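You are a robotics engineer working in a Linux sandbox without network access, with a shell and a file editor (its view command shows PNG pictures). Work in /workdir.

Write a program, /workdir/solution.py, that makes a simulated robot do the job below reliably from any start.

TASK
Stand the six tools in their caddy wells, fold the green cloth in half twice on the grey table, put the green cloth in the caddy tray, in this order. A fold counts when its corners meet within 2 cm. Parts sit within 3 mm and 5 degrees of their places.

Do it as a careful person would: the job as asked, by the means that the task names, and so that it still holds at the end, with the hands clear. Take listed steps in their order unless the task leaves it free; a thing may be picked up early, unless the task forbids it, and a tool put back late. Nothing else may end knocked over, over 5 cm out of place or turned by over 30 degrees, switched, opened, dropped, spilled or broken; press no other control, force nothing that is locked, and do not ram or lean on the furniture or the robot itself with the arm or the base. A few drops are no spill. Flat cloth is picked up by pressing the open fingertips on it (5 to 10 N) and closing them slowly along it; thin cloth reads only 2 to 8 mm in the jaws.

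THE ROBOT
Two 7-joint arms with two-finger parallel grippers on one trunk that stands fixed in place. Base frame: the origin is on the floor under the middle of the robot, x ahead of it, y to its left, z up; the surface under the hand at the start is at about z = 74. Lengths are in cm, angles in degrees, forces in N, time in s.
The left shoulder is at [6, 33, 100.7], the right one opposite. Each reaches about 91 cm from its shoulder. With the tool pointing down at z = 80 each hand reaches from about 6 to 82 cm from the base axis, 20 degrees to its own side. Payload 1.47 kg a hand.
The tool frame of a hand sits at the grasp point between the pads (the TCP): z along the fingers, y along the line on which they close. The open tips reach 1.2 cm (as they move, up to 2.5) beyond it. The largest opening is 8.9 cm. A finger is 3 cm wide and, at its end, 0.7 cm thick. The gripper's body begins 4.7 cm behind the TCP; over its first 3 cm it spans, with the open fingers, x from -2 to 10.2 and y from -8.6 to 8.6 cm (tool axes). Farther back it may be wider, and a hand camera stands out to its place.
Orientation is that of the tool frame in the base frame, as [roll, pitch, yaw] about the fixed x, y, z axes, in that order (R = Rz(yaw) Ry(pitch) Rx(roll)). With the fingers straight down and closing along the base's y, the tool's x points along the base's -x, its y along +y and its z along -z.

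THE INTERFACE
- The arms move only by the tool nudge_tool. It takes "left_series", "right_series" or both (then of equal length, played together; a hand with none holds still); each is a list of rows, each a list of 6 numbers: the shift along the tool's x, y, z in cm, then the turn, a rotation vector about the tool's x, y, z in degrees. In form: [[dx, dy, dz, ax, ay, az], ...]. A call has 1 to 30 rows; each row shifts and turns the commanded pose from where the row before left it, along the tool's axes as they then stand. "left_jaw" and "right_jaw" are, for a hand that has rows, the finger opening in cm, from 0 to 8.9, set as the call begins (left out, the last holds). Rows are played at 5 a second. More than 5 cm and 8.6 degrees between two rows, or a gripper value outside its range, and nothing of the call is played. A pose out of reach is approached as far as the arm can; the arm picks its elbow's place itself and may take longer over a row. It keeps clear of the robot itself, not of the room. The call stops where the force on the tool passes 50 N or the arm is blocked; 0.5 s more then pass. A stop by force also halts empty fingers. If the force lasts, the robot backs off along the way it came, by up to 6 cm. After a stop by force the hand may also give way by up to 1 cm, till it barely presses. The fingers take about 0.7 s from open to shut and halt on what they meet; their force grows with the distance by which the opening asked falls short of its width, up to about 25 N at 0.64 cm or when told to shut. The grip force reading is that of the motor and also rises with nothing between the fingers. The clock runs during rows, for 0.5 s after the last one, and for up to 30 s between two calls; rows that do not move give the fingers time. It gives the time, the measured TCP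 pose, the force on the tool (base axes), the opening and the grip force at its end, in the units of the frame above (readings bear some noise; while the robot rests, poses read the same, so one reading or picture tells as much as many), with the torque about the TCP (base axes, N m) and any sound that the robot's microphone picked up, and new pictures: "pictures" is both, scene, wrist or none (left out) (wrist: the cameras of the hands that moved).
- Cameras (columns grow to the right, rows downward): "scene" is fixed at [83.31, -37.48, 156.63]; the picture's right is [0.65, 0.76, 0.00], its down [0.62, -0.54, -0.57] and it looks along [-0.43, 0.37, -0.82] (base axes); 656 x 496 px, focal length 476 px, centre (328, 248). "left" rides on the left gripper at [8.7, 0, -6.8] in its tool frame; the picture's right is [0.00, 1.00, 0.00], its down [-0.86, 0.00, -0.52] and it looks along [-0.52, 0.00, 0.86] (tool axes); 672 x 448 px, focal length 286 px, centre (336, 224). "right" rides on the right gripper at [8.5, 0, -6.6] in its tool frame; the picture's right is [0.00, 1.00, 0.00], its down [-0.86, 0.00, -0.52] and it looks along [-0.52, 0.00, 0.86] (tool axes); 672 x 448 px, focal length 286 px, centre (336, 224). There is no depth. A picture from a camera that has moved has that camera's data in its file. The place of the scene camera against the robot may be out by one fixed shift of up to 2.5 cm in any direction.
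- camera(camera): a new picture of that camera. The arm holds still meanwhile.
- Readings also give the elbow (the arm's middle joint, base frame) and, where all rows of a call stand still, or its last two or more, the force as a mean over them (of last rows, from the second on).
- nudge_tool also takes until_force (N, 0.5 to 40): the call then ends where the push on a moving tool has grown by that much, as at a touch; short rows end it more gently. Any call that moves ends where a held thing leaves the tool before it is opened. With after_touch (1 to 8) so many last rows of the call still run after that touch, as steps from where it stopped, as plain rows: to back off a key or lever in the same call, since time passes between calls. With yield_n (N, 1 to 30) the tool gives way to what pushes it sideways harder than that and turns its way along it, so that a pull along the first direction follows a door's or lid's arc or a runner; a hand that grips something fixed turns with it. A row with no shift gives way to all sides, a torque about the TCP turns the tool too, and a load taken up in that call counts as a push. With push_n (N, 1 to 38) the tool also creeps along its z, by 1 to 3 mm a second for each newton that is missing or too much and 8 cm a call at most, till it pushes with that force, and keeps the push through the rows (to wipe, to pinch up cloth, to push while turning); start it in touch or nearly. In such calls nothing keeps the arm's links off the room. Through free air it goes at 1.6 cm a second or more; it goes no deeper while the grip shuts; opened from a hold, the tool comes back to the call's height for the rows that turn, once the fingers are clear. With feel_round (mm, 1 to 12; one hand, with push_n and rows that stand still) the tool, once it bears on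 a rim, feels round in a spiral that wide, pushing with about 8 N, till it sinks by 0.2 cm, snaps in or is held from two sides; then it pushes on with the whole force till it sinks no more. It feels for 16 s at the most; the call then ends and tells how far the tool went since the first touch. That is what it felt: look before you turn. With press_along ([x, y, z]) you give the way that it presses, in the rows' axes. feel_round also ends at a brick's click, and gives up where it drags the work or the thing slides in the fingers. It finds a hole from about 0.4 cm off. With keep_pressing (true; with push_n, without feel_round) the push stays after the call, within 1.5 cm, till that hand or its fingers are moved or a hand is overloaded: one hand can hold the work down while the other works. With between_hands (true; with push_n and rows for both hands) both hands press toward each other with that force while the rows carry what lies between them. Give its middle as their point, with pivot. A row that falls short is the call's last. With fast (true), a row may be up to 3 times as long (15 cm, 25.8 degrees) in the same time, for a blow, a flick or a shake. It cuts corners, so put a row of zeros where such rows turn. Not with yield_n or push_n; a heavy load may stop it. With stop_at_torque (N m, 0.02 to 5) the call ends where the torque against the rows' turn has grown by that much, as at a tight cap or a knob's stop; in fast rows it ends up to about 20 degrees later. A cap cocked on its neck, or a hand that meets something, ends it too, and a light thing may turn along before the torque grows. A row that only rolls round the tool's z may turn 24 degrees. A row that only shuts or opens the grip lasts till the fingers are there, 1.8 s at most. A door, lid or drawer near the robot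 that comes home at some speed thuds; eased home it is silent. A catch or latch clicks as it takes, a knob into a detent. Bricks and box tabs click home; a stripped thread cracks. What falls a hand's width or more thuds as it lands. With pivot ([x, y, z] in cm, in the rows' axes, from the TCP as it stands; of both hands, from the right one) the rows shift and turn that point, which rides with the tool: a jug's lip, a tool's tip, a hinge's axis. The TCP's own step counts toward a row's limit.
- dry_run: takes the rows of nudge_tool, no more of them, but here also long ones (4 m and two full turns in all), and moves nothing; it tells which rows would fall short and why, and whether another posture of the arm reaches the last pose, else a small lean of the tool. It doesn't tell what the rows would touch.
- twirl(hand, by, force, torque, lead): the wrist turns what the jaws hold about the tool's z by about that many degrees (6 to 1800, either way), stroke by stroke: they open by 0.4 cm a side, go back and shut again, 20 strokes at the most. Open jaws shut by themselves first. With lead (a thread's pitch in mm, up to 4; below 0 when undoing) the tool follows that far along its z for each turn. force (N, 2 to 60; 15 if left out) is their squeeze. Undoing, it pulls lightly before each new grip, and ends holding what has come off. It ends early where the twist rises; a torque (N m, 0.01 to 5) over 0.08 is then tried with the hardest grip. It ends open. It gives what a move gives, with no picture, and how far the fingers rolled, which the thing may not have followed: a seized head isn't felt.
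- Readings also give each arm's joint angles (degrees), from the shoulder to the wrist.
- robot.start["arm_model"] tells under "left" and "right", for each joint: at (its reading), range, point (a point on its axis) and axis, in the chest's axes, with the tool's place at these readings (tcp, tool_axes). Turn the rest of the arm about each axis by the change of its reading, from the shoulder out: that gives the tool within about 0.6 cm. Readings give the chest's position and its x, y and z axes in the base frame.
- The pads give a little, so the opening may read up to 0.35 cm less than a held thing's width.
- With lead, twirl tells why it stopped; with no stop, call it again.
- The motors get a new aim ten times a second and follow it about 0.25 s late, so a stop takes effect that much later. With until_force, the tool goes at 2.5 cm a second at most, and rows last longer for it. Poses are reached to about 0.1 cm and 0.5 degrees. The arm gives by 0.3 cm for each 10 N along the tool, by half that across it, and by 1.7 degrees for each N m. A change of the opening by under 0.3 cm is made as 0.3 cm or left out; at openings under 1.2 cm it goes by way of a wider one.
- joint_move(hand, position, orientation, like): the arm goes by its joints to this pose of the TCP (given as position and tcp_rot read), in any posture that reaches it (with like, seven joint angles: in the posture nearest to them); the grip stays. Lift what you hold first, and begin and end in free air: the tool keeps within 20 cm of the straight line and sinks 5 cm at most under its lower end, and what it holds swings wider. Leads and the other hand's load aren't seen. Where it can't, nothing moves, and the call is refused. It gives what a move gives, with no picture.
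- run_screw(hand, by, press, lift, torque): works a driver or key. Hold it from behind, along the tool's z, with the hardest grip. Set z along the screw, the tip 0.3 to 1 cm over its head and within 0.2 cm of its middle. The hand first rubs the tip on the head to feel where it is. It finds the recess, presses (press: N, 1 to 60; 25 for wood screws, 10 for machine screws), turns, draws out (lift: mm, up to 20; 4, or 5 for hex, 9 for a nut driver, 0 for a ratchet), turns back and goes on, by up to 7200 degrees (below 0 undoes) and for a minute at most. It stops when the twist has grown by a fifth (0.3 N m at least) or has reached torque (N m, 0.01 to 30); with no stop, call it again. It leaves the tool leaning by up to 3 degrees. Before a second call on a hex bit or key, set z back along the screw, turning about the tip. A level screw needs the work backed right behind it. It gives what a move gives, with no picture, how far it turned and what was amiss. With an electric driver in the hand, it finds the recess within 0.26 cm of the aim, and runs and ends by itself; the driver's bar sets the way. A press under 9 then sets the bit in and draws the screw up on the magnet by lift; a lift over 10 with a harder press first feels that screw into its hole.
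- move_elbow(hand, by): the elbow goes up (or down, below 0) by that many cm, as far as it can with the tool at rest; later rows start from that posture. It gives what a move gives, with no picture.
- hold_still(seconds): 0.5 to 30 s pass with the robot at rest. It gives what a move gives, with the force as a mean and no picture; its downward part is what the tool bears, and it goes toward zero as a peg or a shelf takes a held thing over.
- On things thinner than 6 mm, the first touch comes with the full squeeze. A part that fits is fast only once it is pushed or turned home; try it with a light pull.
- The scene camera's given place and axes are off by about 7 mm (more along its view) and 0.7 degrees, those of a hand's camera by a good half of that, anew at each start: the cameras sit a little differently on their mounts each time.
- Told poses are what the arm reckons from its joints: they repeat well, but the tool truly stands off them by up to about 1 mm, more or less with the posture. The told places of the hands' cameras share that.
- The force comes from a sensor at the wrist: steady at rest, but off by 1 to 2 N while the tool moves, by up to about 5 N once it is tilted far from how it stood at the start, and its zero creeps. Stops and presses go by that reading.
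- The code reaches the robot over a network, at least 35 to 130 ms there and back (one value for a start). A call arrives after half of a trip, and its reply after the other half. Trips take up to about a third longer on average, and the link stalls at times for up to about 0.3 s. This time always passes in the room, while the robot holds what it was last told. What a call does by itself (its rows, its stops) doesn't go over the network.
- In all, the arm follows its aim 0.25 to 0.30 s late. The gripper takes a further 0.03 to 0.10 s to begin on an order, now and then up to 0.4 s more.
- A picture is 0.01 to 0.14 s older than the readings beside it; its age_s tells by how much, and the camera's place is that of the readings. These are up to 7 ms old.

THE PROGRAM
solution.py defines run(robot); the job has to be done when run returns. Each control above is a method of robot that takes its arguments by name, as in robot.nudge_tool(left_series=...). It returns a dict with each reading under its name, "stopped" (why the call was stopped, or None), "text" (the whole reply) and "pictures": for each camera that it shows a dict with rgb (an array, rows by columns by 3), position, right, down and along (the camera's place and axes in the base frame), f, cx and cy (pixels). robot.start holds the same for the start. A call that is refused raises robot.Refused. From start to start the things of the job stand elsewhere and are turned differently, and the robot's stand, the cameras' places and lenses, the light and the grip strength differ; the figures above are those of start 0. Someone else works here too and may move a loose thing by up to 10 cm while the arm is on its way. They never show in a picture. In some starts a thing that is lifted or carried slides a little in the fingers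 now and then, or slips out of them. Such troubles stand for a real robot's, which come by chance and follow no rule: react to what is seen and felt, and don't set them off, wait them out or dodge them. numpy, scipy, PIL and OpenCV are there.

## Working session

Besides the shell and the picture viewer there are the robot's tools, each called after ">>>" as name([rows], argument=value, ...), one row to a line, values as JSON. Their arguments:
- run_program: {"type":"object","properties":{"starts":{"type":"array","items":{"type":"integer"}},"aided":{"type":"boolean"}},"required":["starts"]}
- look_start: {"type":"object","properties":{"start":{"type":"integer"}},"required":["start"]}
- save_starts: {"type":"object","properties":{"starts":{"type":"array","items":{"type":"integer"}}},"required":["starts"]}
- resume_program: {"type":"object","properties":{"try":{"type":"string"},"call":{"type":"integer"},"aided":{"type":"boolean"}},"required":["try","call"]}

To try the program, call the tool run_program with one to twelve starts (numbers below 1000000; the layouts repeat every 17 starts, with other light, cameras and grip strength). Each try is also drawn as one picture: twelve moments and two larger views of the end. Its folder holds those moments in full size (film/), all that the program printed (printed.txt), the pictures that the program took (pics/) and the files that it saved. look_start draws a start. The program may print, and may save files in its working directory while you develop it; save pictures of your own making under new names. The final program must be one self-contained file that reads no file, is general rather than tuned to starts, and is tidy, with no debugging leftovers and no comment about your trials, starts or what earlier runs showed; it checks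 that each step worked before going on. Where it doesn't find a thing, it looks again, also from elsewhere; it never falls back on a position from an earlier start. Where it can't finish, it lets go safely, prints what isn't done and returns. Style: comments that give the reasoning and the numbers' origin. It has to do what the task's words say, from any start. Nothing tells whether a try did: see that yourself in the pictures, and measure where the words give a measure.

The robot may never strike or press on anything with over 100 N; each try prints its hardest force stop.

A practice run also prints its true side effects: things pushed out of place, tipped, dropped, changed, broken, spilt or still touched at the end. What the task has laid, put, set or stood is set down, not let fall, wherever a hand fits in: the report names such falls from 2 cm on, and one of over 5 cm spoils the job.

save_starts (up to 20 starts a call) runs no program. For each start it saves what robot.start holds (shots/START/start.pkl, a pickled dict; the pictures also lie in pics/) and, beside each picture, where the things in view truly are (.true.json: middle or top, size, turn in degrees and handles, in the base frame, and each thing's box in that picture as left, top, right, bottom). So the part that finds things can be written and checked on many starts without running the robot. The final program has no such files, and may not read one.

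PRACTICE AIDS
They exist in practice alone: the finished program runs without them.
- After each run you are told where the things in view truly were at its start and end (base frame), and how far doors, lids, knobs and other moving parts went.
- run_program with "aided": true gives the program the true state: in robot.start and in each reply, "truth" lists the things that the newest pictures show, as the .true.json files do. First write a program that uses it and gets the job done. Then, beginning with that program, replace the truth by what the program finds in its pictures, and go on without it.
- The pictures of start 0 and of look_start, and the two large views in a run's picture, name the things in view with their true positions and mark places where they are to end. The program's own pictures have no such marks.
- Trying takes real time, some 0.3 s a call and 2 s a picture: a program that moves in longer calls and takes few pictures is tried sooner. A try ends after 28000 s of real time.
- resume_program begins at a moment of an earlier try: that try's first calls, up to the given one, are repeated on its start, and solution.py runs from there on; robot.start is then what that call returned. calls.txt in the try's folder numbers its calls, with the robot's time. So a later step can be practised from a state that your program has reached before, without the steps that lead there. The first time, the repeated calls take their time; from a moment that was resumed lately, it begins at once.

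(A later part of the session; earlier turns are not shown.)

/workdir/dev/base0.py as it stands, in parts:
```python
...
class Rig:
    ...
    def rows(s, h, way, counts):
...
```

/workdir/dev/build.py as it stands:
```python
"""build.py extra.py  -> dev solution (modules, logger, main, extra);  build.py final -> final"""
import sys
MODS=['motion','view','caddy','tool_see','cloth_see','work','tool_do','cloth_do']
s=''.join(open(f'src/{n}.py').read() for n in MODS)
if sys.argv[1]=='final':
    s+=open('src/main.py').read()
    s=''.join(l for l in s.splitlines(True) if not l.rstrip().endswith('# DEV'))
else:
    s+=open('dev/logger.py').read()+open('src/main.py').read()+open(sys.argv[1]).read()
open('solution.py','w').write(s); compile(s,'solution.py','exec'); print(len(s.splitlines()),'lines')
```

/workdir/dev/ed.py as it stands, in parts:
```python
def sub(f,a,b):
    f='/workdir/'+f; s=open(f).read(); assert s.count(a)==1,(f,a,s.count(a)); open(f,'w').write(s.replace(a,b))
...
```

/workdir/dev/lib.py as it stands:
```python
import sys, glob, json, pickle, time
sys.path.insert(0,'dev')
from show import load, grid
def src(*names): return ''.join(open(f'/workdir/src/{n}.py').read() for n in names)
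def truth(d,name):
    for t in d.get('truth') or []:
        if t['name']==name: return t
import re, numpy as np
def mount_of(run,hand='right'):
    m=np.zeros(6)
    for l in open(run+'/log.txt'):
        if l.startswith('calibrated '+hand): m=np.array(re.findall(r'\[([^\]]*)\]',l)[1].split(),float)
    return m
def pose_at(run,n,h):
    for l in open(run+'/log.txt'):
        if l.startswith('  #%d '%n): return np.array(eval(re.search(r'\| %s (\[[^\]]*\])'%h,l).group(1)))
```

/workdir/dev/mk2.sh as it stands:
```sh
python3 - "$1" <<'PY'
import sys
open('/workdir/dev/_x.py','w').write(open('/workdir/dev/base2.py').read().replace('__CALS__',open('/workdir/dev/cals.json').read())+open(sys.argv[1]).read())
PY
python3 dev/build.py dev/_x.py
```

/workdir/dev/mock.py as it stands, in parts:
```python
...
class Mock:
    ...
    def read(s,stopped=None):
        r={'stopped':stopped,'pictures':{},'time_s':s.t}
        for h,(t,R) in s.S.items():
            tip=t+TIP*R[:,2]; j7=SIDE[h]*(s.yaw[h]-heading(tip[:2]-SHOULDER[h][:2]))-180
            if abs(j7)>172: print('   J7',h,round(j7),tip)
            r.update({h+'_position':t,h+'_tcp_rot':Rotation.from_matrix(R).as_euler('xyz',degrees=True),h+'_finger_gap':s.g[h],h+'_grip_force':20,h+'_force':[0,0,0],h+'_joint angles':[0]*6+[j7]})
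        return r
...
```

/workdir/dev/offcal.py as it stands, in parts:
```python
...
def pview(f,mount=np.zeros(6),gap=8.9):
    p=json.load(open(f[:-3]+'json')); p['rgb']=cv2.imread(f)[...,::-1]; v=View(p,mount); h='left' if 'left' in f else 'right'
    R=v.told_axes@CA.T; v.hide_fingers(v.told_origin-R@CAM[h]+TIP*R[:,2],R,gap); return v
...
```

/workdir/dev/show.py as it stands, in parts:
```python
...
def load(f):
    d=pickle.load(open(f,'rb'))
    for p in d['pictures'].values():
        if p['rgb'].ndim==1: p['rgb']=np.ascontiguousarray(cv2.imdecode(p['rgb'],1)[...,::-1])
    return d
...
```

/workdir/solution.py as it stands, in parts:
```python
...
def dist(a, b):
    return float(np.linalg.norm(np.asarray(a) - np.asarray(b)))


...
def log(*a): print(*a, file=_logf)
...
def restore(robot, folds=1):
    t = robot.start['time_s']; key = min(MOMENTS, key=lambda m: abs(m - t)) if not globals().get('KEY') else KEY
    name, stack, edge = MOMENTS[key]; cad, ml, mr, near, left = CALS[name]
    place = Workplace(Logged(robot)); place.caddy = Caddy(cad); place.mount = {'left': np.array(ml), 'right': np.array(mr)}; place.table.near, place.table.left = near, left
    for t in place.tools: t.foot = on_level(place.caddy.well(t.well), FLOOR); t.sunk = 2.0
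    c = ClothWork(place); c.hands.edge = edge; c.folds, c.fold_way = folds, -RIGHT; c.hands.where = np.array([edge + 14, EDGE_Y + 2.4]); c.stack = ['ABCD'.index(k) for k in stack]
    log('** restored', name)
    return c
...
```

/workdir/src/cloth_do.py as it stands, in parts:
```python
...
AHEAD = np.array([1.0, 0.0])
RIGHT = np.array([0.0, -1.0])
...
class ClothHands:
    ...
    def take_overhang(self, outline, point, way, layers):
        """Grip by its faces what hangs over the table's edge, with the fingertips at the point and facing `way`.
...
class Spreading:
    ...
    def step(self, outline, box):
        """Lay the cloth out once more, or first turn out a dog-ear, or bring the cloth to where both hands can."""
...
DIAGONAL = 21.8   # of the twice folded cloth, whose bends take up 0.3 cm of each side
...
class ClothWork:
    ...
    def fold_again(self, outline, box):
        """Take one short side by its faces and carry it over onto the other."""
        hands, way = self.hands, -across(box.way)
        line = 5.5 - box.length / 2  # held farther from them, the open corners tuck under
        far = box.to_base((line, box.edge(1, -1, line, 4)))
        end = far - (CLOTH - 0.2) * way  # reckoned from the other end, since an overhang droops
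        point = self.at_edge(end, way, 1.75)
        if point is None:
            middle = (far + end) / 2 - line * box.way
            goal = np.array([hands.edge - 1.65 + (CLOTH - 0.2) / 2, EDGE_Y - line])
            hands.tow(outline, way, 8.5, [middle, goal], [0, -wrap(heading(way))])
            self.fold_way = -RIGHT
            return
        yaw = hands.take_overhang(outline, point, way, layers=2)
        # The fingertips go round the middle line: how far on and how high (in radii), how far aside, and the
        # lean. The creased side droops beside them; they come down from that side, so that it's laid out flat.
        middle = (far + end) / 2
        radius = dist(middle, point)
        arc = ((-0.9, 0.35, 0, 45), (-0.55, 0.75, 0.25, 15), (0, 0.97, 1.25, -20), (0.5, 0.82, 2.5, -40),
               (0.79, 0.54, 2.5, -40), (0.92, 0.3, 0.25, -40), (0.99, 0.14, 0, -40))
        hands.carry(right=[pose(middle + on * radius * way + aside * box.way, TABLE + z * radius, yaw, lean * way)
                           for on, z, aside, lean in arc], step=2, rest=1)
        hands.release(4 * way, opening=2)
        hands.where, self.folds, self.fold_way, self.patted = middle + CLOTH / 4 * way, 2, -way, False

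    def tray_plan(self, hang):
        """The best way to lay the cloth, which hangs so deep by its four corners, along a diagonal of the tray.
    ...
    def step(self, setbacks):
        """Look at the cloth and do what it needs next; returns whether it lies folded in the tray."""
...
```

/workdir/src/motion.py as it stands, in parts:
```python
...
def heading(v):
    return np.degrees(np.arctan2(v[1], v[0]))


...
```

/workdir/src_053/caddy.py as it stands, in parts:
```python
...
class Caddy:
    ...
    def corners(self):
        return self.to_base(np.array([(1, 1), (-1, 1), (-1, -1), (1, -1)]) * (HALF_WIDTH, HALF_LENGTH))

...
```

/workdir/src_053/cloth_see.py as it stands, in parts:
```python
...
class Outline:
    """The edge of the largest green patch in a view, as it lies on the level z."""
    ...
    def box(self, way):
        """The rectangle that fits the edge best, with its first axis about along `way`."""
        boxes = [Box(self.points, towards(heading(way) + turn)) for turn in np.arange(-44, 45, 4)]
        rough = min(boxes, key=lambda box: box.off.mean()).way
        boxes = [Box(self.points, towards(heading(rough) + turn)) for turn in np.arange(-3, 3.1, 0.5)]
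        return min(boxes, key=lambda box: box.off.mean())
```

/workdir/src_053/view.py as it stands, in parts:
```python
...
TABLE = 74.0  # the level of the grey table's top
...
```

```bash
cd /workdir; cat > dev/t_acc.py <<'EOF'
from offcal import *
import os
np.set_printoptions(precision=2, suppress=True, linewidth=200)
CALS=json.load(open('dev/cals.json'))
for k in range(300,312):
    run='053_start%d'%k; rows=[]
    for f in sorted(glob.glob(f'runs/{run}/pics/*_right.png')):
        p=json.load(open(f[:-3]+'json'))
        if p['along'][2]>-0.95 or abs(p['right'][1]+1)>0.01 or int(os.path.basename(f)[:3])<90: continue
        rows.append(f)
    print(run)
    for f in rows[-7:]:
        v=pview(f,np.array(CALS[run][2])); o=Outline(v,TABLE+.24)
        if o.area<40 or o.area>600: continue
        if o.area<330: o=Outline(v,TABLE+.48)
        b=o.box(-RIGHT); 
        if o.area>330: b=o.box(-AHEAD)
        if o.area>330 and b.length>b.width: b=o.box(-RIGHT)
        _,bl,s=b.corners(); print('  ',os.path.basename(f)[:3],'%.0f'%o.area,'way %4.0f'%heading(b.way),s,bl,'misfit %.1f'%b.misfit)
EOF
python3 dev/t_acc.py
```

```text
053_start300
   268 492 way   90 [31.11 16.2  31.11 16.06] [0.31 0.78 0.01 0.07] misfit 0.7
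   269 490 way   90 [31.   16.06 31.07 16.08] [0.34 0.7  0.07 0.08] misfit 0.7
   270 491 way   90 [31.03 16.1  31.16 16.01] [0.36 0.69 0.07 0.14] misfit 0.7
   282 257 way   90 [15.84 15.74 16.18 16.29] [0.04 0.37 0.18 0.55] misfit 0.3
   288 258 way   90 [15.73 15.81 16.2  16.37] [0.13 0.3  0.19 0.58] misfit 0.4
   296 257 way   46 [16.23 15.6  15.74 16.22] [0.54 0.07 0.25 0.19] misfit 0.3
   315 265 way  105 [16.53 16.1  16.18 16.21] [0.1  0.37 0.19 0.13] misfit 0.3
053_start301
   213 502 way -180 [31.85 15.91 31.39 15.72] [0.12 0.36 0.11 0.12] misfit 0.4
   225 489 way   92 [30.71 15.55 31.39 15.61] [0.1  0.26 0.56 0.1 ] misfit 0.3
   237 255 way   91 [16.   16.09 15.83 16.18] [0.38 0.34 0.12 0.41] misfit 0.3
   244 255 way   91 [15.95 16.08 15.81 16.3 ] [0.38 0.33 0.11 0.4 ] misfit 0.3
   252 254 way   46 [16.35 15.72 15.99 15.92] [0.46 0.35 0.23 0.13] misfit 0.4
   270 267 way  102 [16.33 16.16 16.72 16.26] [0.1  0.18 0.16 0.69] misfit 0.4
053_start302
   348 486 way   92 [31.31 16.04 30.58 15.89] [0.48 0.67 0.26 0.07] misfit 0.6
   349 485 way   92 [31.13 15.99 30.54 15.87] [0.45 0.63 0.24 0.12] misfit 0.6
   361 258 way   90 [16.12 16.08 16.09 16.27] [0.25 0.28 0.18 0.63] misfit 0.5
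   367 258 way   90 [16.   16.09 15.99 16.38] [0.26 0.28 0.19 0.66] misfit 0.3
   375 258 way   46 [16.39 15.81 15.99 16.05] [0.71 0.22 0.23 0.17] misfit 0.4
   382 258 way  135 [16.04 16.36 15.79 15.95] [0.15 0.69 0.21 0.22] misfit 0.5
   400 266 way   68 [16.06 16.14 16.16 16.41] [0.44 0.22 0.13 0.25] misfit 0.4
053_start303
   183 507 way -180 [32.17 16.16 31.59 16.03] [0.4  0.41 0.1  0.19] misfit 0.3
   195 494 way   92 [31.63 16.19 30.69 16.02] [0.42 0.59 0.37 0.14] misfit 0.5
   207 259 way   92 [16.12 15.9  16.23 16.22] [0.41 0.26 0.08 0.64] misfit 0.4
   214 260 way   92 [16.17 15.95 16.18 16.24] [0.3  0.23 0.07 0.65] misfit 0.4
   222 258 way   46 [16.13 16.1  15.88 16.16] [0.66 0.35 0.24 0.06] misfit 0.4
   241 269 way  104 [16.08 16.4  16.39 16.66] [0.34 0.26 0.14 0.44] misfit 0.4
053_start304
   198 496 way   91 [31.33 16.11 30.41 16.07] [0.2  0.37 0.27 0.03] misfit 0.4
   199 495 way   91 [31.33 16.07 30.52 16.03] [0.23 0.4  0.34 0.11] misfit 0.4
   200 495 way   91 [31.31 16.04 30.52 16.02] [0.22 0.37 0.3  0.12] misfit 0.4
   213 260 way   90 [15.96 15.98 15.95 16.56] [0.12 0.47 0.04 0.7 ] misfit 0.4
   219 260 way   90 [15.92 16.13 16.03 16.54] [0.09 0.55 0.05 0.69] misfit 0.4
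   227 259 way   46 [16.38 15.79 16.02 16.08] [0.71 0.17 0.3  0.06] misfit 0.4
   246 269 way   56 [16.4  16.15 16.64 16.16] [0.37 0.2  0.16 0.55] misfit 0.5
053_start305
   477 497 way   92 [31.48 16.06 31.33 15.88] [0.4  0.39 0.24 0.05] misfit 0.4
   486 498 way   92 [31.64 15.95 31.36 15.91] [0.46 0.32 0.28 0.05] misfit 0.4
   497 255 way   93 [17.1  15.84 15.99 15.83] [1.12 0.29 0.19 0.74] misfit 0.9
   504 255 way   93 [16.97 15.9  15.97 15.96] [0.7  0.27 0.2  0.68] misfit 0.9
   511 254 way   46 [16.01 16.82 15.76 15.89] [0.68 0.85 0.22 0.15] misfit 0.9
   518 254 way   45 [16.04 16.82 15.75 15.89] [0.69 0.91 0.22 0.15] misfit 0.9
   536 263 way   50 [16.26 16.11 15.89 16.74] [0.06 0.32 0.08 0.65] misfit 0.5
053_start306
   185 506 way -180 [32.01 16.15 31.58 16.05] [0.24 0.31 0.15 0.21] misfit 0.4
   197 493 way   92 [31.44 16.05 30.75 15.97] [0.25 0.5  0.43 0.2 ] misfit 0.4
   209 255 way   91 [16.07 16.33 15.79 15.95] [0.17 0.43 0.13 0.39] misfit 0.3
   216 256 way   91 [16.04 16.29 15.77 16.05] [0.16 0.4  0.1  0.43] misfit 0.2
   224 254 way   46 [15.92 16.02 16.18 15.79] [0.38 0.33 0.31 0.11] misfit 0.4
   243 264 way   87 [16.37 16.19 16.17 15.97] [0.27 0.09 0.33 0.35] misfit 0.5
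053_start307
   553 499 way   92 [31.16 16.2  31.59 16.  ] [0.4  0.48 0.09 0.15] misfit 0.5
   554 497 way   92 [31.13 16.15 31.52 15.95] [0.4  0.52 0.04 0.17] misfit 0.5
   555 496 way   92 [31.11 16.16 31.46 15.86] [0.38 0.51 0.07 0.21] misfit 0.4
   566 252 way   92 [16.07 15.83 16.11 16.05] [0.13 0.22 0.3  0.68] misfit 0.5
   573 254 way   92 [16.09 15.99 16.24 16.23] [0.25 0.17 0.33 0.77] misfit 0.5
   580 255 way   46 [16.25 16.17 16.   16.27] [0.78 0.35 0.18 0.22] misfit 0.4
   600 264 way   52 [16.   16.47 16.12 16.24] [0.13 0.2  0.1  0.16] misfit 0.2
053_start308
   210 494 way   91 [31.25 16.01 30.97 15.93] [0.56 0.59 0.14 0.05] misfit 0.5
   211 492 way   90 [31.2  16.03 30.9  15.85] [0.52 0.54 0.09 0.04] misfit 0.4
   212 492 way   90 [31.17 16.   31.01 15.8 ] [0.54 0.52 0.09 0.08] misfit 0.4
   224 254 way   91 [15.96 16.14 15.85 15.88] [0.26 0.41 0.19 0.22] misfit 0.4
   230 256 way   91 [15.99 16.18 15.92 15.96] [0.22 0.43 0.23 0.25] misfit 0.3
   238 256 way   45 [15.86 15.87 16.12 16.02] [0.23 0.17 0.37 0.14] misfit 0.3
   259 264 way   86 [16.3  16.27 16.42 15.93] [0.15 0.3  0.41 0.16] misfit 0.3
053_start309
   246 498 way   90 [31.24 16.24 31.09 15.94] [0.27 0.53 0.11 0.15] misfit 0.4
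   247 497 way   90 [31.22 16.17 31.16 15.86] [0.26 0.5  0.05 0.18] misfit 0.4
   248 495 way   90 [31.1  16.23 31.06 15.83] [0.25 0.5  0.1  0.19] misfit 0.4
   260 258 way   90 [16.12 16.01 16.16 16.08] [0.3  0.36 0.07 0.55] misfit 0.4
   267 259 way   90 [16.13 16.12 16.22 16.1 ] [0.26 0.37 0.1  0.58] misfit 0.4
   274 258 way   46 [15.92 15.86 16.03 16.27] [0.54 0.24 0.34 0.09] misfit 0.5
   295 269 way   94 [16.28 16.44 16.52 16.43] [0.28 0.28 0.46 0.16] misfit 0.3
053_start310
   338 497 way   92 [32.   15.98 30.24 15.94] [0.74 0.46 0.35 0.12] misfit 0.6
   345 493 way   91 [31.71 15.92 30.13 15.9 ] [0.7  0.5  0.3  0.12] misfit 0.5
   357 260 way   91 [16.15 16.25 16.21 15.89] [0.32 0.38 0.21 0.32] misfit 0.4
   364 260 way   91 [16.15 16.25 16.18 15.94] [0.32 0.29 0.2  0.35] misfit 0.3
   371 260 way   45 [15.89 16.17 16.17 16.2 ] [0.34 0.6  0.32 0.17] misfit 0.6
   379 259 way  134 [16.2  15.87 16.05 16.18] [0.19 0.31 0.6  0.33] misfit 0.6
   397 270 way   97 [16.63 16.49 16.29 16.3 ] [0.42 0.29 0.19 0.19] misfit 0.3
053_start311
   187 492 way   92 [31.08 15.82 30.81 15.82] [0.04 0.25 0.19 0.27] misfit 0.4
   188 492 way   92 [31.11 15.84 30.78 15.66] [0.07 0.33 0.14 0.28] misfit 0.4
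   189 491 way   92 [31.11 15.87 30.82 15.78] [0.06 0.43 0.14 0.34] misfit 0.5
   201 255 way   90 [15.92 16.27 15.44 16.26] [0.17 0.29 0.21 0.23] misfit 0.3
   208 255 way   91 [15.91 16.24 15.46 16.41] [0.18 0.29 0.21 0.26] misfit 0.3
   216 255 way  135 [15.5  16.11 15.76 16.34] [0.25 0.24 0.07 0.21] misfit 0.3
   235 271 way   91 [16.47 16.11 16.77 16.35] [0.15 0.15 0.22 0.77] misfit 0.6
```

```bash
cd /workdir; cat > /tmp/e.py <<'EOF'
import sys; sys.path.insert(0,'/workdir/dev')
from ed import *
f='/workdir/src/cloth_do.py'
sub(f,'''        yaw = hands.take_overhang(outline, point, way, layers=2)
        # The fingertips go round the middle line: how far on and how high (in radii), how far aside, and the
        # lean. The creased side droops beside them; they come down from that side, so that it's laid out flat.
        middle = (far + end) / 2
        radius = dist(middle, point)
        arc = ((-0.9, 0.35, 0, 45), (-0.55, 0.75, 0.25, 15), (0, 0.97, 1.25, -20), (0.5, 0.82, 2.5, -40),
               (0.79, 0.54, 2.5, -40), (0.92, 0.3, 0.25, -40), (0.99, 0.14, 0, -40))
''','''        # On the way to the tray the top half creeps back by 0.6 cm, and by up to 0.7 cm more as the
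        # wrist turns from its grip at -270 degrees. So it's laid about two thirds of that too far.
        beyond = 0.0018 * max(self.tray_plan(DIAGONAL - 2.6)[0][0][3] + 270, 0)
        log('** beyond', beyond)  # DEV
        yaw = hands.take_overhang(outline, point, way, layers=2)
        # The fingertips go round the middle line: how far on and how high (in radii), how far aside, and the
        # lean. The creased side droops beside them; they come down from that side, so that it's laid out flat.
        middle = (far + end + beyond * way) / 2
        radius = dist(middle, point)
        arc = ((-0.9, 0.35, 0, 45), (-0.55, 0.75, 0.25, 15), (0, 0.97, 1.25, -20), (0.5, 0.82, 2.5, -40),
               (0.79, 0.54, 2.5, -40), (0.93, 0.3, 0.25, -40), (1, 0.14, 0, -40))
''')
EOF
python3 /tmp/e.py; cat > dev/m_t2.py <<'EOF'
@guarded
def run(robot):
    c = restore(robot)
    for k in range(8):
        if c.step(0): break
EOF
cat dev/ed.py; bash dev/mk2.sh dev/m_t2.py; grep -n "beyond" solution.py | head
```

```text
def sub(f,a,b):
    f='/workdir/'+f; s=open(f).read(); assert s.count(a)==1,(f,a,s.count(a)); open(f,'w').write(s.replace(a,b))
def between(f,a,b,new):
    f='/workdir/'+f; s=open(f).read(); i=s.index(a); j=s.index(b,i+1) if b else len(s); open(f,'w').write(s[:i]+new+s[j:])
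2346 lines
28:TIP = 2.5    # the shut fingertips lie this far beyond the TCP
131:    """How far the fingertips lie beyond the TCP: the fingers swing back as they open."""
Traceback (most recent call last):
  File "/tmp/e.py", line 4, in <module>
    sub(f,'''        yaw = hands.take_overhang(outline, point, way, layers=2)
    ~~~^^^^^^^^^^^^^^^^^^^^^^^^^^^^^^^^^^^^^^^^^^^^^^^^^^^^^^^^^^^^^^^^^^^^^^
            # The fingertips go round the middle line: how far on and how high (in radii), how far aside, and the
            ^^^^^^^^^^^^^^^^^^^^^^^^^^^^^^^^^^^^^^^^^^^^^^^^^^^^^^^^^^^^^^^^^^^^^^^^^^^^^^^^^^^^^^^^^^^^^^^^^^^^^
    ...<15 lines>...
                   (0.79, 0.54, 2.5, -40), (0.93, 0.3, 0.25, -40), (1, 0.14, 0, -40))
                   ^^^^^^^^^^^^^^^^^^^^^^^^^^^^^^^^^^^^^^^^^^^^^^^^^^^^^^^^^^^^^^^^^^
    ''')
    ^^^^
  File "/workdir/dev/ed.py", line 2, in sub
    f='/workdir/'+f; s=open(f).read(); assert s.count(a)==1,(f,a,s.count(a)); open(f,'w').write(s.replace(a,b))
                       ~~~~^^^
FileNotFoundError: [Errno 2] No such file or directory: '/workdir//workdir/src/cloth_do.py'
```

>>> resume_program(try="053_start301", call=185, aided=true)

```text
start 301: the program ran to its end; ended at 783 s after 127 calls; force stops 0; side effects: none; picture: runs/056_start301/film.png
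truly, at the start (base frame, cm): putty pot middle [45.7, 4.8, 76.9], turned 11.0 degrees; lens fluid bottle middle [38.8, 3.9, 77.4], turned 11.0 degrees; air blower middle [43.6, -4.8, 79.8], turned 11.0 degrees; red lens brush middle [37.3, -6.6, 78.8], turned 11.0 degrees; screen spray middle [50.0, -3.0, 79.5], turned 11.0 degrees; swab tube middle [33.8, 1.9, 78.5], turned 11.0 degrees; green cloth middle [50.1, -30.1, 75.6], its own corners [[53.5, -19.9, 74.1], [48.6, -26.8, 74.1], [41.5, -42.5, 74.1], [57.3, -30.8, 74.1]], 21% lying open; grey table top [63.5, -42.2, 74.0], turned -90.0 degrees; caddy tray top [42.1, -0.2, 74.4], turned 11.0 degrees; cleaning caddy middle [41.1, 4.7, 75.2], turned 11.0 degrees; scrap tray middle [53.5, 30.5, 75.2], turned -90.0 degrees; battery cell middle [51.3, 42.1, 78.1], turned -90.0 degrees
truly, at the end (base frame, cm): putty pot middle [44.5, 17.9, 76.9], turned 11.0 degrees; lens fluid bottle middle [33.4, 10.5, 77.4], turned -34.0 degrees; air blower middle [38.2, 16.6, 79.8], turned 11.0 degrees; red lens brush middle [39.3, 11.6, 78.8], turned 9.0 degrees; screen spray middle [32.4, 15.4, 79.5], turned 12.0 degrees; swab tube middle [45.6, 12.9, 78.5], turned 11.0 degrees; green cloth middle [40.9, -30.6, 74.2], its own corners [[57.5, -45.9, 74.2], [55.0, -14.8, 75.1], [24.9, -16.2, 74.7], [25.9, -46.5, 74.5]], 97% lying open; grey table top [63.5, -42.2, 74.0], turned -90.0 degrees; caddy tray top [42.1, -0.2, 74.4], turned 11.0 degrees; cleaning caddy middle [41.1, 4.7, 75.2], turned 11.0 degrees; scrap tray middle [53.5, 30.5, 75.2], turned -90.0 degrees
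```

>>> resume_program(try="053_start304", call=163, aided=true)

```text
start 304: the program ran to its end; ended at 558 s after 44 calls; force stops 0; side effects: none; picture: runs/057_start304/film.png
truly, at the start (base frame, cm): putty pot middle [38.6, 13.5, 76.9], turned -125.0 degrees; lens fluid bottle middle [43.1, 18.9, 77.4], turned -125.0 degrees; air blower middle [33.5, 21.9, 79.8], turned -125.0 degrees; red lens brush middle [36.9, 27.5, 78.8], turned -125.0 degrees; screen spray middle [30.1, 16.1, 79.5], turned -125.0 degrees; swab tube middle [45.3, 23.8, 78.5], turned -125.0 degrees; green cloth middle [43.9, -19.5, 75.5], its own corners [[51.0, -10.1, 74.1], [42.5, -16.4, 74.1], [33.3, -31.0, 74.1], [53.4, -23.3, 74.1]], 27% lying open; grey table top [58.5, -32.2, 74.0], turned -90.0 degrees; caddy tray top [37.8, 19.5, 74.4], turned -125.0 degrees; cleaning caddy middle [41.9, 16.7, 75.2], turned -125.0 degrees; thumb nut middle [46.3, 49.2, 83.6], turned -90.0 degrees; scrap tray middle [48.5, 40.5, 75.2], turned -90.0 degrees; contact lid middle [46.3, 55.5, 82.2], turned -90.0 degrees; cell frame middle [46.3, 55.5, 81.0], turned -90.0 degrees
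truly, at the end (base frame, cm): putty pot middle [48.4, 4.9, 76.9], turned -125.0 degrees; lens fluid bottle middle [51.5, 17.9, 77.4], turned -95.0 degrees; air blower middle [52.0, 10.2, 79.8], turned -125.0 degrees; red lens brush middle [48.0, 13.1, 78.8], turned -125.0 degrees; screen spray middle [55.6, 15.1, 79.5], turned -124.0 degrees; swab tube middle [44.4, 7.8, 78.5], turned -125.0 degrees; green cloth middle [38.8, 20.0, 74.8], its own corners [[49.4, 22.3, 74.8], [49.2, 21.4, 74.7], [49.0, 21.1, 75.8], [48.9, 22.6, 74.5]], 27% lying open; grey table top [58.5, -32.2, 74.0], turned -90.0 degrees; caddy tray top [37.8, 19.6, 74.4], turned -125.0 degrees; thumb nut middle [46.3, 49.2, 83.6], turned -90.0 degrees; cleaning caddy middle [41.9, 16.8, 75.2], turned -125.0 degrees; contact lid middle [46.3, 55.5, 82.2], turned -90.0 degrees; cell frame middle [46.3, 55.5, 81.0], turned -90.0 degrees; thumb nut middle [46.3, 61.8, 83.6], turned -90.0 degrees; powerpack base middle [46.3, 55.5, 79.0], turned -90.0 degrees; scrap tray middle [48.5, 40.5, 75.2], turned -90.0 degrees
```

```bash
cd /workdir; grep "^\*\*" runs/05[67]_*/log.txt | cut -c1-220
```

```text
runs/056_start301/log.txt:** restored 053_start301
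runs/056_start301/log.txt:** sides 1 [30.67 15.59 31.4  15.61] [0.09 0.25 0.58 0.09] [0.  0.2 0.9] [-0.3  0.1  0.9]
runs/056_start301/log.txt:** sides 2 [15.74 14.95 16.3  16.15] [0.44 0.19 0.15 0.29] [0.4 0.4 1.6] [0.3 0.4 1.2] [0.1 0.3 0.8] max 1.7
runs/057_start304/log.txt:** restored 053_start304
runs/057_start304/log.txt:** sides 1 [31.35 16.07 30.58 15.97] [0.25 0.41 0.24 0.09] [-0.1  0.2  1.5] [-1.4 -0.4  0.3]
runs/057_start304/log.txt:** sides 2 [16.62 15.91 15.96 16.1 ] [0.86 0.09 0.44 0.07] [-0.1  1.6  1.3] [-0.2  1.5  0.1] [-0.4  1.4  0. ] max 2.1
runs/057_start304/log.txt:** sides 2 [16.57 15.94 16.06 16.1 ] [0.8  0.1  0.5  0.12] [-0.1  1.7  1.1] [-0.4  1.4  0. ] [-0.2  1.6  0. ] max 2.0
runs/057_start304/log.txt:** sides 2 [16.45 15.78 16.   16.12] [0.8  0.11 0.34 0.06] [0.2 0.4 1.5] [ 0.2 -1.4  0.3] [0.3 0.1 0.1] max 2.2
runs/057_start304/log.txt:** sides 2 [16.48 15.95 16.18 15.97] [0.14 0.62 0.34 0.17] [1.2 1.  1.3] [-0.   0.6  0.3] [0.8 0.9 0.2] max 2.0
```

```bash
cd /workdir; sed -i "s#f='/workdir/src/cloth_do.py'#f='src/cloth_do.py'#" /tmp/e.py; python3 /tmp/e.py && grep -n "beyond" src/cloth_do.py; grep -n "sides 2" -B12 -A3 runs/056_start301/log.txt | cut -c1-170; ls runs/056_start301/pics | grep png | head -20; sed -n 1,30p dev/pc.py
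```

```text
659:        beyond = 0.0018 * max(self.tray_plan(DIAGONAL - 2.6)[0][0][3] + 270, 0)
660:        log('** beyond', beyond)  # DEV
664:        middle = (far + end + beyond * way) / 2
12-  #4 nudge w27 t471.1 until_force=4  | r [24.65, -55.93, 76.49, -268.63, 67.87, 1.87] 10 F[0.5, -0.5, -0.9] g5.97 0.1 j7 -34.1
13-  #5 nudge w33 t472.4 right_jaw=3.7  | r [24.09, -56.06, 75.65, -268.63, 67.87, 1.87] 1 F[0.5, -0.1, -1.0] g3.7 0.1 j7 -35.4
14-  #6 nudge w40 t473.8 right_jaw=1.5  | r [23.63, -55.95, 74.73, -268.26, 68.08, 1.81] 1 F[0.2, -0.2, -1.0] g1.49 0.0 j7 -37.3
15-  #7 nudge w46 t475.0 right_jaw=0.0  | r [23.36, -55.97, 74.13, -268.44, 68.17, 2.12] 3 F[0.9, -0.4, 3.0] g0.26 26.9 j7 -37.7
16-  #8 nudge w72 t480.5   | r [51.19, -55.54, 75.63, -268.87, -40.29, -1.01] 24 F[-0.2, -0.3, -0.5] g0.26 27.8 j7 70.2
17-  #9 nudge w76 t481.5 right_jaw=2.0  | r [51.19, -55.54, 75.64, -268.87, -40.29, -1.01] 1 F[-0.2, -0.4, -0.4] g1.95 0.0 j7 70.2
18-  #10 nudge w82 t482.7   | r [55.16, -55.44, 75.83, -269.02, -38.37, -1.95] 3 F[-0.7, -0.2, -0.1] g1.95 0.1 j7 70.3
19-  #11 nudge w84 t484.1   | r [55.15, -55.47, 79.74, -268.98, -38.47, -1.87] 3 F[-0.3, -0.2, -0.3] g1.95 0.1 j7 69.3
20-  #12 nudge w89 t489.4 right_jaw=8.9  | r [39.35, -55.47, 98.1, -179.88, 17.8, 0.13] 23 F[0.0, 0.1, -0.4] g8.84 0.1 j7 -41.7
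21-      cloth [[53.2, -60.6, 74.9], [53.0, -60.7, 75.3], [52.9, -60.7, 75.7], [53.3, -60.3, 74.1]] 0.25 76.0
22-  corners [[-7.3, 7.8, 1.7], [-7.4, 7.8, 1.3], [-7.6, 7.7, 0.9], [-7.7, 7.4, 0.1]]
23-== fold2 247 [15.82 16.05  0.58] MEET [0.4, 0.5, 0.9, 0.9, 1.3, 1.7] [ -7.15 -57.49] 12
24:** sides 2 [15.74 14.95 16.3  16.15] [0.44 0.19 0.15 0.29] [0.4 0.4 1.6] [0.3 0.4 1.2] [0.1 0.3 0.8] max 1.7
25-  hold -1.8 [ 53.51 -45.31] [ 38.28 -61.39] False 1.4 [-10.5  21. ]
26-  DRAG [-10.5  21. ]
27-  #13 nudge w96 t492.9 right_jaw=3.0  | r [43.3, -48.37, 85.02, -243.6, 0.13, -0.05] 13 F[0.0, -0.2, -0.4] g3.0 0.0 j7 40.3
227_right.png
228_right.png
239_right.png
240_right.png
248_right.png
249_left.png
249_right.png
267_right.png
268_right.png
269_left.png
269_right.png
288_right.png
289_right.png
290_left.png
290_right.png
308_right.png
309_left.png
309_right.png
328_right.png
329_left.png
"""pc.py COLS run:lastN ... : green crops of the last N right-hand pictures of an unlogged run"""
from lib import *
import os, cv2
S=int(os.environ.get('S',300)); ims=[]
for a in sys.argv[2:]:
    run,sel=a.split(':'); run='runs/'+run
    fs=sorted(glob.glob(run+'/pics/*_right.png'))
    fs=fs[-int(sel[1:]):] if sel[0]=='L' else [f for f in fs if int(os.path.basename(f)[:3]) in map(int,sel.split(','))]
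    for f in fs:
        im=cv2.imread(f); g=cv2.GaussianBlur(im.astype(np.float32)/255,(0,0),1); m=((g[...,1]-np.maximum(g[...,0],g[...,2]))/(g[...,1]+.12)>0.2).astype(np.uint8)
        m=cv2.morphologyEx(m,cv2.MORPH_OPEN,np.ones((5,5)))
        if not m.any(): continue
        x,y,w,h=cv2.boundingRect(m); r=max(w,h)*0.56; s=S/2/r
        M=np.array([[s,0,S/2-s*(x+w/2)],[0,s,S/2-s*(y+h/2)]])
        im=cv2.warpAffine(im,M,(S,S),flags=cv2.INTER_CUBIC); im=np.clip(im*1.25,0,255).astype(np.uint8)
        cv2.putText(im,run[14:]+' '+os.path.basename(f)[:3],(3,13),0,0.45,(0,0,0),1); ims.append(im)
grid(ims,int(sys.argv[1]),1,'viz/a.png'); print(len(ims))
```

```bash
cd /workdir; S=420 python3 dev/pc.py 2 056_start301:227,239 057_start304:L6; ls runs/057_start304/pics | grep png
```

```text
8
202_right.png
203_right.png
204_right.png
205_right.png
206_right.png
217_right.png
218_right.png
223_right.png
225_right.png
231_right.png
232_left.png
235_right.png
250_right.png
```

View /workdir/viz/a.png

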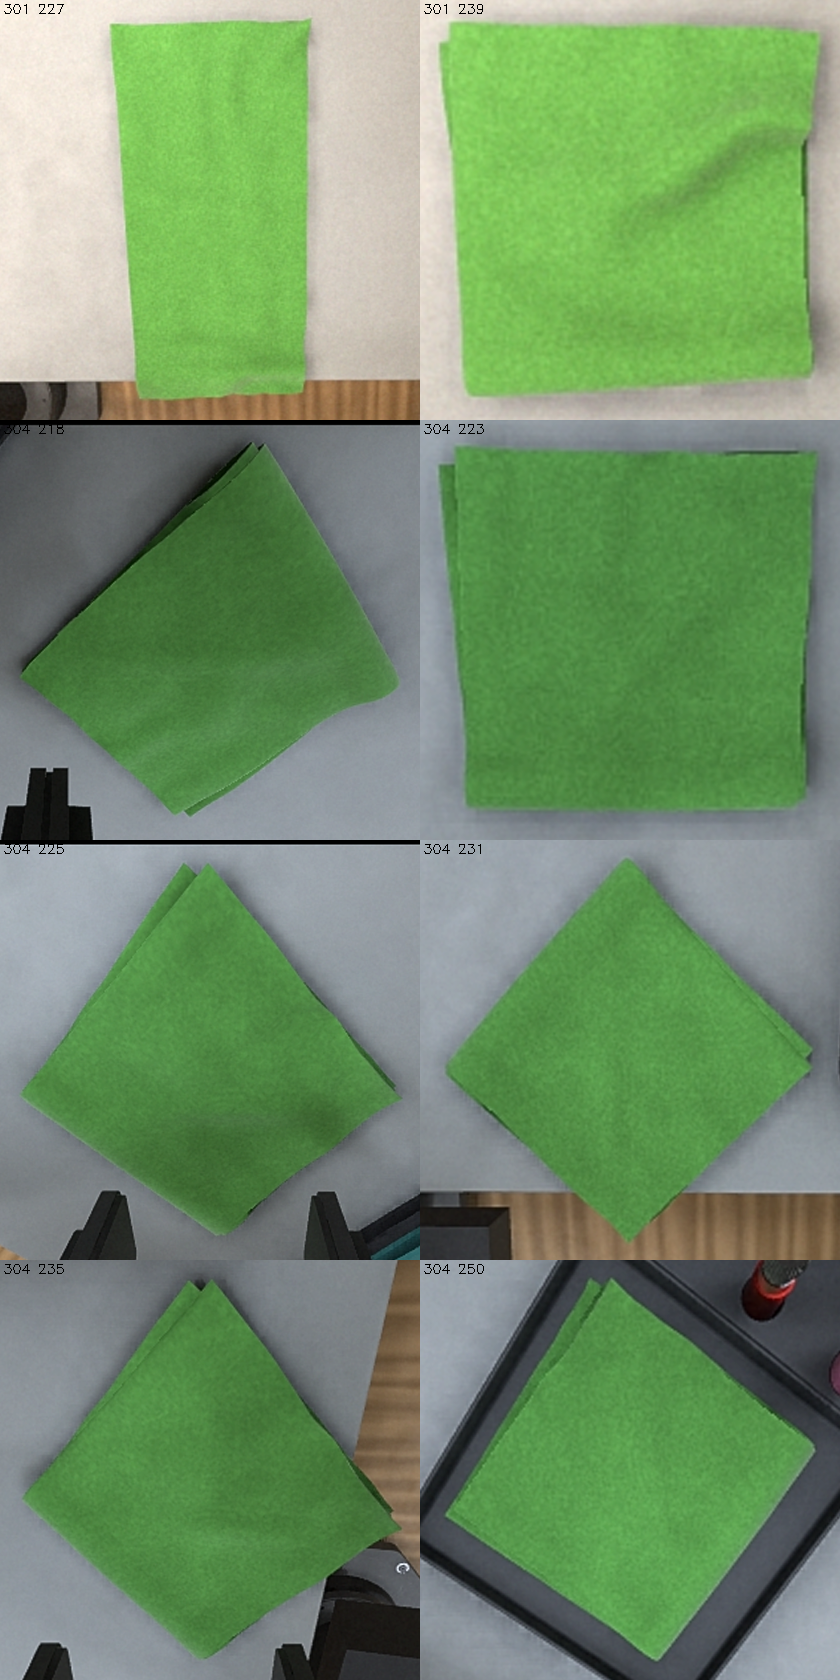

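```bash
cd /workdir; python3 - <<'EOF'
import sys; sys.path.insert(0,'/workdir/dev')
from ed import *
sub('src/cloth_do.py','(0.93, 0.3, 0.25, -40), (1, 0.14, 0, -40))','(0.93, 0.3, 0.4, -40), (1, 0.14, 0.2, -40))')
EOF
sed -n 640,675p src/cloth_do.py; cat dev/mock.py | head -60; cat dev/mock3.py | head -50
```

```text
        if abs(over - overhang) < 0.4 and abs(heading(inward)) < 12 and abs(point[1] - EDGE_Y) < 2.5:
            return point
        return None

    def fold_again(self, outline, box):
        """Take one short side by its faces and carry it over onto the other."""
        hands, way = self.hands, -across(box.way)
        line = 5.5 - box.length / 2  # held farther from them, the open corners tuck under
        far = box.to_base((line, box.edge(1, -1, line, 4)))
        end = far - (CLOTH - 0.2) * way  # reckoned from the other end, since an overhang droops
        point = self.at_edge(end, way, 1.75)
        if point is None:
            middle = (far + end) / 2 - line * box.way
            goal = np.array([hands.edge - 1.65 + (CLOTH - 0.2) / 2, EDGE_Y - line])
            hands.tow(outline, way, 8.5, [middle, goal], [0, -wrap(heading(way))])
            self.fold_way = -RIGHT
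            return
        # On the way to the tray the top half creeps back by 0.6 cm, and by up to 0.7 cm more as the
        # wrist turns from its grip at -270 degrees. So it's laid about two thirds of that too far.
        beyond = 0.0018 * max(self.tray_plan(DIAGONAL - 2.6)[0][0][3] + 270, 0)
        log('** beyond', beyond)  # DEV
        yaw = hands.take_overhang(outline, point, way, layers=2)
        # The fingertips go round the middle line: how far on and how high (in radii), how far aside, and the
        # lean. The creased side droops beside them; they come down from that side, so that it's laid out flat.
        middle = (far + end + beyond * way) / 2
        radius = dist(middle, point)
        arc = ((-0.9, 0.35, 0, 45), (-0.55, 0.75, 0.25, 15), (0, 0.97, 1.25, -20), (0.5, 0.82, 2.5, -40),
               (0.79, 0.54, 2.5, -40), (0.93, 0.3, 0.4, -40), (1, 0.14, 0.2, -40))
        hands.carry(right=[pose(middle + on * radius * way + aside * box.way, TABLE + z * radius, yaw, lean * way)
                           for on, z, aside, lean in arc], step=2, rest=1)
        hands.release(4 * way, opening=2)
        hands.where, self.folds, self.fold_way, self.patted = middle + CLOTH / 4 * way, 2, -way, False

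    def tray_plan(self, hang):
        """The best way to lay the cloth, which hangs so deep by its four corners, along a diagonal of the tray.

"""kinematic stand-in for the robot: runs the cloth actions on saved outlines to catch coding errors"""
from lib import *
import os
os.chdir('/tmp'); 
exec(src('motion','view','caddy','tool_see','cloth_see','work','tool_do','cloth_do')); exec(open('/workdir/dev/logger.py').read()); os.chdir('/workdir')
log=print if os.environ.get('V') else (lambda *a:None)
SWAY=2; RIDGE=6.5; LEAN=8; HOVER=.5; BIAS=.2; FOLD1=(4.5,8)
class Mock:
    Refused=KeyError; n=0
    def __init__(s):
        s.P={'left':pose((34,14),102,90),'right':pose((40,-40),110,-180)}; s.S={h:(p[:3]-TIP*axes(p)[:,2],axes(p)) for h,p in s.P.items()}; s.g={'left':8.9,'right':8.9}; s.yaw={h:p[3] for h,p in s.P.items()}; s.t=0; s.start=s.read()
    def truth(s,n): return None
    def read(s,stopped=None):
        r={'stopped':stopped,'pictures':{},'time_s':s.t}
        for h,(t,R) in s.S.items():
            tip=t+TIP*R[:,2]; j7=SIDE[h]*(s.yaw[h]-heading(tip[:2]-SHOULDER[h][:2]))-180
            if abs(j7)>172: print('   J7',h,round(j7),tip)
            r.update({h+'_position':t,h+'_tcp_rot':Rotation.from_matrix(R).as_euler('xyz',degrees=True),h+'_finger_gap':s.g[h],h+'_grip_force':20,h+'_force':[0,0,0],h+'_joint angles':[0]*6+[j7]})
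        return r
    def nudge_tool(s,**a):
        hs=[h for h in HANDS if h+'_series' in a]; n=len(a[hs[0]+'_series']); assert all(len(a[h+'_series'])==n for h in hs) and 1<=n<=30
        s.t+=n*.2+.6; json.dumps(a)
        for h in hs:
            if h+'_jaw' in a: s.g[h]=max(a[h+'_jaw'],s.thick)
        for k in range(n):
            for h in hs:
                row=np.array(a[h+'_series'][k]); assert np.linalg.norm(row[:3])<5 and np.linalg.norm(row[3:])<8.6,row
                t,R=s.S[h]; s.S[h]=(t+R@row[:3],R@Rotation.from_rotvec(row[3:],degrees=True).as_matrix()); s.yaw[h]+=wrap(heading(-s.S[h][1][:2,0])-s.yaw[h])
            if 'until_force' in a and s.S['right'][1][2,2]<-.6 and (any(s.S[h][0][2]<TABLE+2.6 for h in hs) or (a['until_force']==1.5 and hs==['right'] and dist(s.S['left'][0],s.S['right'][0])>22 and s.S['right'][0][2]>100)): return s.read('touch')
        return s.read()
    def move_elbow(s,**a): json.dumps(a); return s.read()
    def joint_move(s,**a): json.dumps(a); return s.read()
def setup(run):
    if not any(l.startswith('calibrated') for l in open(run+'/log.txt')): run='runs/037_start0'
    L=[l for l in open(run+'/log.txt') if l.startswith('calibrated')][-1]
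    place=Workplace(Mock()); place.caddy=Caddy(np.array(re.findall(r'\[([^\]]*)\]',L)[0].split(),float)); place.table.near,place.table.left=map(float,L.split()[-2:])
    for t in place.tools: t.foot=on_level(place.caddy.well(t.well),FLOOR)
    return place,run
Outline.agreement=lambda *a:1

for run in sorted(glob.glob('runs/'+sys.argv[1])):
    for l in open(run+'/log.txt'):
        if not l.startswith(('== spread','== fold')): continue
        place,cal=setup(run)
        n=int(l.split()[-1]); d=load(f'{run}/r{n:03d}.pkl'); v=View(d['pictures']['right'],mount_of(cal)); o=Outline(v,TABLE+.12)
        place.view=lambda h:v; place.follow_caddy=lambda *a:place.caddy; c=ClothWork(place); c.spreading.allowed=3; c.hands.laid_at=0; c.hands.look=lambda f:o; c.hands.edge=23.5 if place.table.near>22 else 18.5
        c.folds=int(l[7]) if 'fold' in l else 0
        if c.folds: c.fold_way=(-AHEAD if c.folds==1 else -AHEAD) if o.points[:,0].min()>c.hands.edge else (-RIGHT if c.folds==1 else towards(45))
        Mock.thick=.25*max(c.folds,1); w='f%d'%c.folds; c.spreading.stroked=[1.2]*(n%2)
        try: c.step(0)
        except Setback as s: w='SB '+str(s); c.hands.put_down()
        print(run[5:],n,w,'>',c.folds,'%.0fs'%place.arms.robot.t,end='; ')
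    print()
import sys; sys.argv=[sys.argv[0],'none']
exec(open('/workdir/dev/mock.py').read())
DEV_truth=lambda *a:()
rng=np.random.default_rng(1)
for run in ['runs/052_start203','runs/052_start206']:
    place,cal=setup(run); Mock.thick=0
    place.view=lambda h:None
    w=ToolWork(place)
    w.look_down(place.caddy.middle); print('look', place.arms.pose(w.hand))
    for t in place.tools:
        keep=t.foot
        t.foot=on_level(place.caddy.to_base(TRAY_MIDDLE+rng.uniform(-6,6,2)),FLOOR); t.sunk=0
        w.sight_well=lambda tool,h,y: place.caddy.well(tool.well)
        w.pick=lambda tool,h,y,o: place.go(**{h:place.way_to(h,pose(tool.foot,tool.foot[2]+tool.grip,y))})
        w.in_hand=lambda tool,h,f,along:f
        try: w.stand(t); print(t.name,'ok',place.arms.robot.t)
        except Setback as s: print(t.name,'SB',s)
        t.foot=keep
    # lying
    class M:
        def __init__(s,*a): pass
        def likeness(s,*a): return 1
    Match=M
    for t in place.tools:
        keep=t.foot
        t.axis=on_level(towards(rng.uniform(0,360)),0.); t.foot=on_level(place.caddy.to_base(TRAY_MIDDLE+rng.uniform(-5,5,2)),FLOOR+t.radius)-t.axis*t.length/2
        w.holding=lambda *a:True
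        for f in (w.roll_clear,w.raise_up):
            try: f(t); print(t.name,f.__name__,'ok',round(place.arms.robot.t))
            except Setback as s: print(t.name,f.__name__,'SB',s)
        t.foot,t.axis=keep,UP
    # put_in_tray with patted
for run in ['runs/052_start203','runs/052_start204']:
    for l in open(run+'/log.txt'):
        if not l.startswith('== fold2'): continue
        place,cal=setup(run)
        n=int(l.split()[-1]); d=load(f'{run}/r{n:03d}.pkl'); v=View(d['pictures']['right'],mount_of(cal)); o=Outline(v,TABLE+.48)
        place.view=lambda h:v; place.follow_caddy=lambda *a:place.caddy; c=ClothWork(place); c.hands.look=lambda f:o; c.hands.edge=23.5 if place.table.near>22 else 18.5
        c.folds=2; c.patted=True; c.fold_way=-AHEAD if o.points[:,0].min()>c.hands.edge else towards(45); Mock.thick=.5
        for e in np.arange(-1,1.1,.5):
            c.hands.edge=(23.5 if place.table.near>22 else 18.5)+e; c.folds=2; c.fold_way=-AHEAD if o.points[:,0].min()>c.hands.edge else towards(45); t0=place.arms.robot.t
            try: r=c.step(0); print(run,n,e,r,round(place.arms.robot.t-t0),end=' | ')
            except Setback as s: print('SB',s,end=' | ')
        print()
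```

```bash
cd /workdir; python3 - <<'EOF'
import sys; sys.path.insert(0,'/workdir/dev')
from ed import *
sub('src/cloth_do.py','''        # On the way to the tray the top half creeps back by 0.6 cm, and by up to 0.7 cm more as the
        # wrist turns from its grip at -270 degrees. So it's laid about two thirds of that too far.
''','''        # On the way to the tray the top half creeps back by 0.6 cm, and by 0.003 cm more for each degree that
        # the wrist turns from -270. The arc itself lays it 0.4 cm too far; this adds two thirds of the rest.
''')
sub('src/cloth_do.py','beyond = 0.0018 *','beyond = 0.002 *')
EOF
timeout 500 python3 dev/mock.py '052_start20[1345]' 2>&1 | tail -8 | cut -c1-700; python3 dev/build.py final; grep -c "DEV\|log(" solution.py; awk 'length>120' solution.py | wc -l; python3 -m pyflakes solution.py 2>&1 | head; python3 -c "import ast;ast.parse(open('solution.py').read())"; diff solution.py sol_053.py
```

```text
052_start201 85 f0 > 0 34s; 052_start201 112 f0 > 0 37s; 052_start201 133 f0 > 0 15s; 052_start201 152 f0 > 0 15s; 052_start201 160 f0 > 0 15s; 052_start201 186 f0 > 0 37s; 052_start201 205 f0 > 1 25s; 052_start201 223 f1 > 1 14s; 052_start201 234 f1 > 1 11s; 052_start201 246 f2 > 0 19s; 052_start201 254 f0 > 0 35s; 052_start201 272 f0 > 0 36s; 052_start201 293 f0 > 0 35s; 052_start201 312 f0 > 0 37s; 052_start201 330 f0 > 0 36s; 052_start201 349 f0 > 0 36s; 052_start201 368 f0 > 1 25s; 052_start201 386 f1 > 0 36s; 052_start201 393 f1 > 2 21s; 052_start201 405 f2 > 0 18s; 052_start201 412 f2 > 2 10s; 
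052_start203 84 f0 > 0 34s; 052_start203 102 f0 > 0 34s; 052_start203 122 f0 > 0 36s; 052_start203 141 f0 > 1 25s; 052_start203 159 f1 > 1 14s; 052_start203 170 f1 > 1 11s; 052_start203 182 f2 > 2 11s; 052_start203 189 f2 > 2 10s; 052_start203 196 f2 > 2 10s; 052_start203 216 f2 > 2 0s; 
052_start204 86 f0 > 0 35s; 052_start204 105 f0 > 0 36s; 052_start204 124 f0 > 1 25s; 052_start204 142 f1 > 1 14s; 052_start204 153 f1 > 2 21s; 052_start204 165 f2 > 2 11s; 052_start204 174 f2 > 2 10s; 052_start204 193 f2 > 2 0s; 
052_start205 87 f0 > 0 35s; 052_start205 111 f0 > 0 13s; 052_start205 129 f0 > 0 36s; 052_start205 148 f0 > 0 37s; 052_start205 155 f0 > 0 36s; 052_start205 176 f0 > 0 13s; 052_start205 184 f0 > 0 13s; 052_start205 210 f0 > 0 36s; 052_start205 229 f0 > 1 26s; 052_start205 248 f0 > 0 13s; 052_start205 267 f0 > 1 26s; 052_start205 285 f1 > 1 13s; 052_start205 298 f1 > 1 11s; 052_start205 307 f1 > 2 21s; 052_start205 319 f2 > 2 11s; 052_start205 326 f2 > 2 10s; 052_start205 333 f2 > 2 10s; 052_start205 354 f2 > 2 0s; 
2170 lines
1
0
python3.13: No module named pyflakes
2008,2010d2007
<         # On the way to the tray the top half creeps back by 0.6 cm, and by 0.003 cm more for each degree that
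<         # the wrist turns from -270. The arc itself lays it 0.4 cm too far; this adds two thirds of the rest.
<         beyond = 0.002 * max(self.tray_plan(DIAGONAL - 2.6)[0][0][3] + 270, 0)
2014c2011
<         middle = (far + end + beyond * way) / 2
---
>         middle = (far + end) / 2
2017c2014
<                (0.79, 0.54, 2.5, -40), (0.93, 0.3, 0.4, -40), (1, 0.14, 0.2, -40))
---
>                (0.79, 0.54, 2.5, -40), (0.92, 0.3, 0.25, -40), (0.99, 0.14, 0, -40))
```

```bash
cd /workdir; grep -n "DEV\|log(" solution.py; cp solution.py sol_058.py; rm -rf src_058; cp -r src src_058
```

```text
295:        self.shade = cv2.GaussianBlur(np.log(self.rgb.mean(axis=2) + 0.08), (0, 0), 0.7)
```

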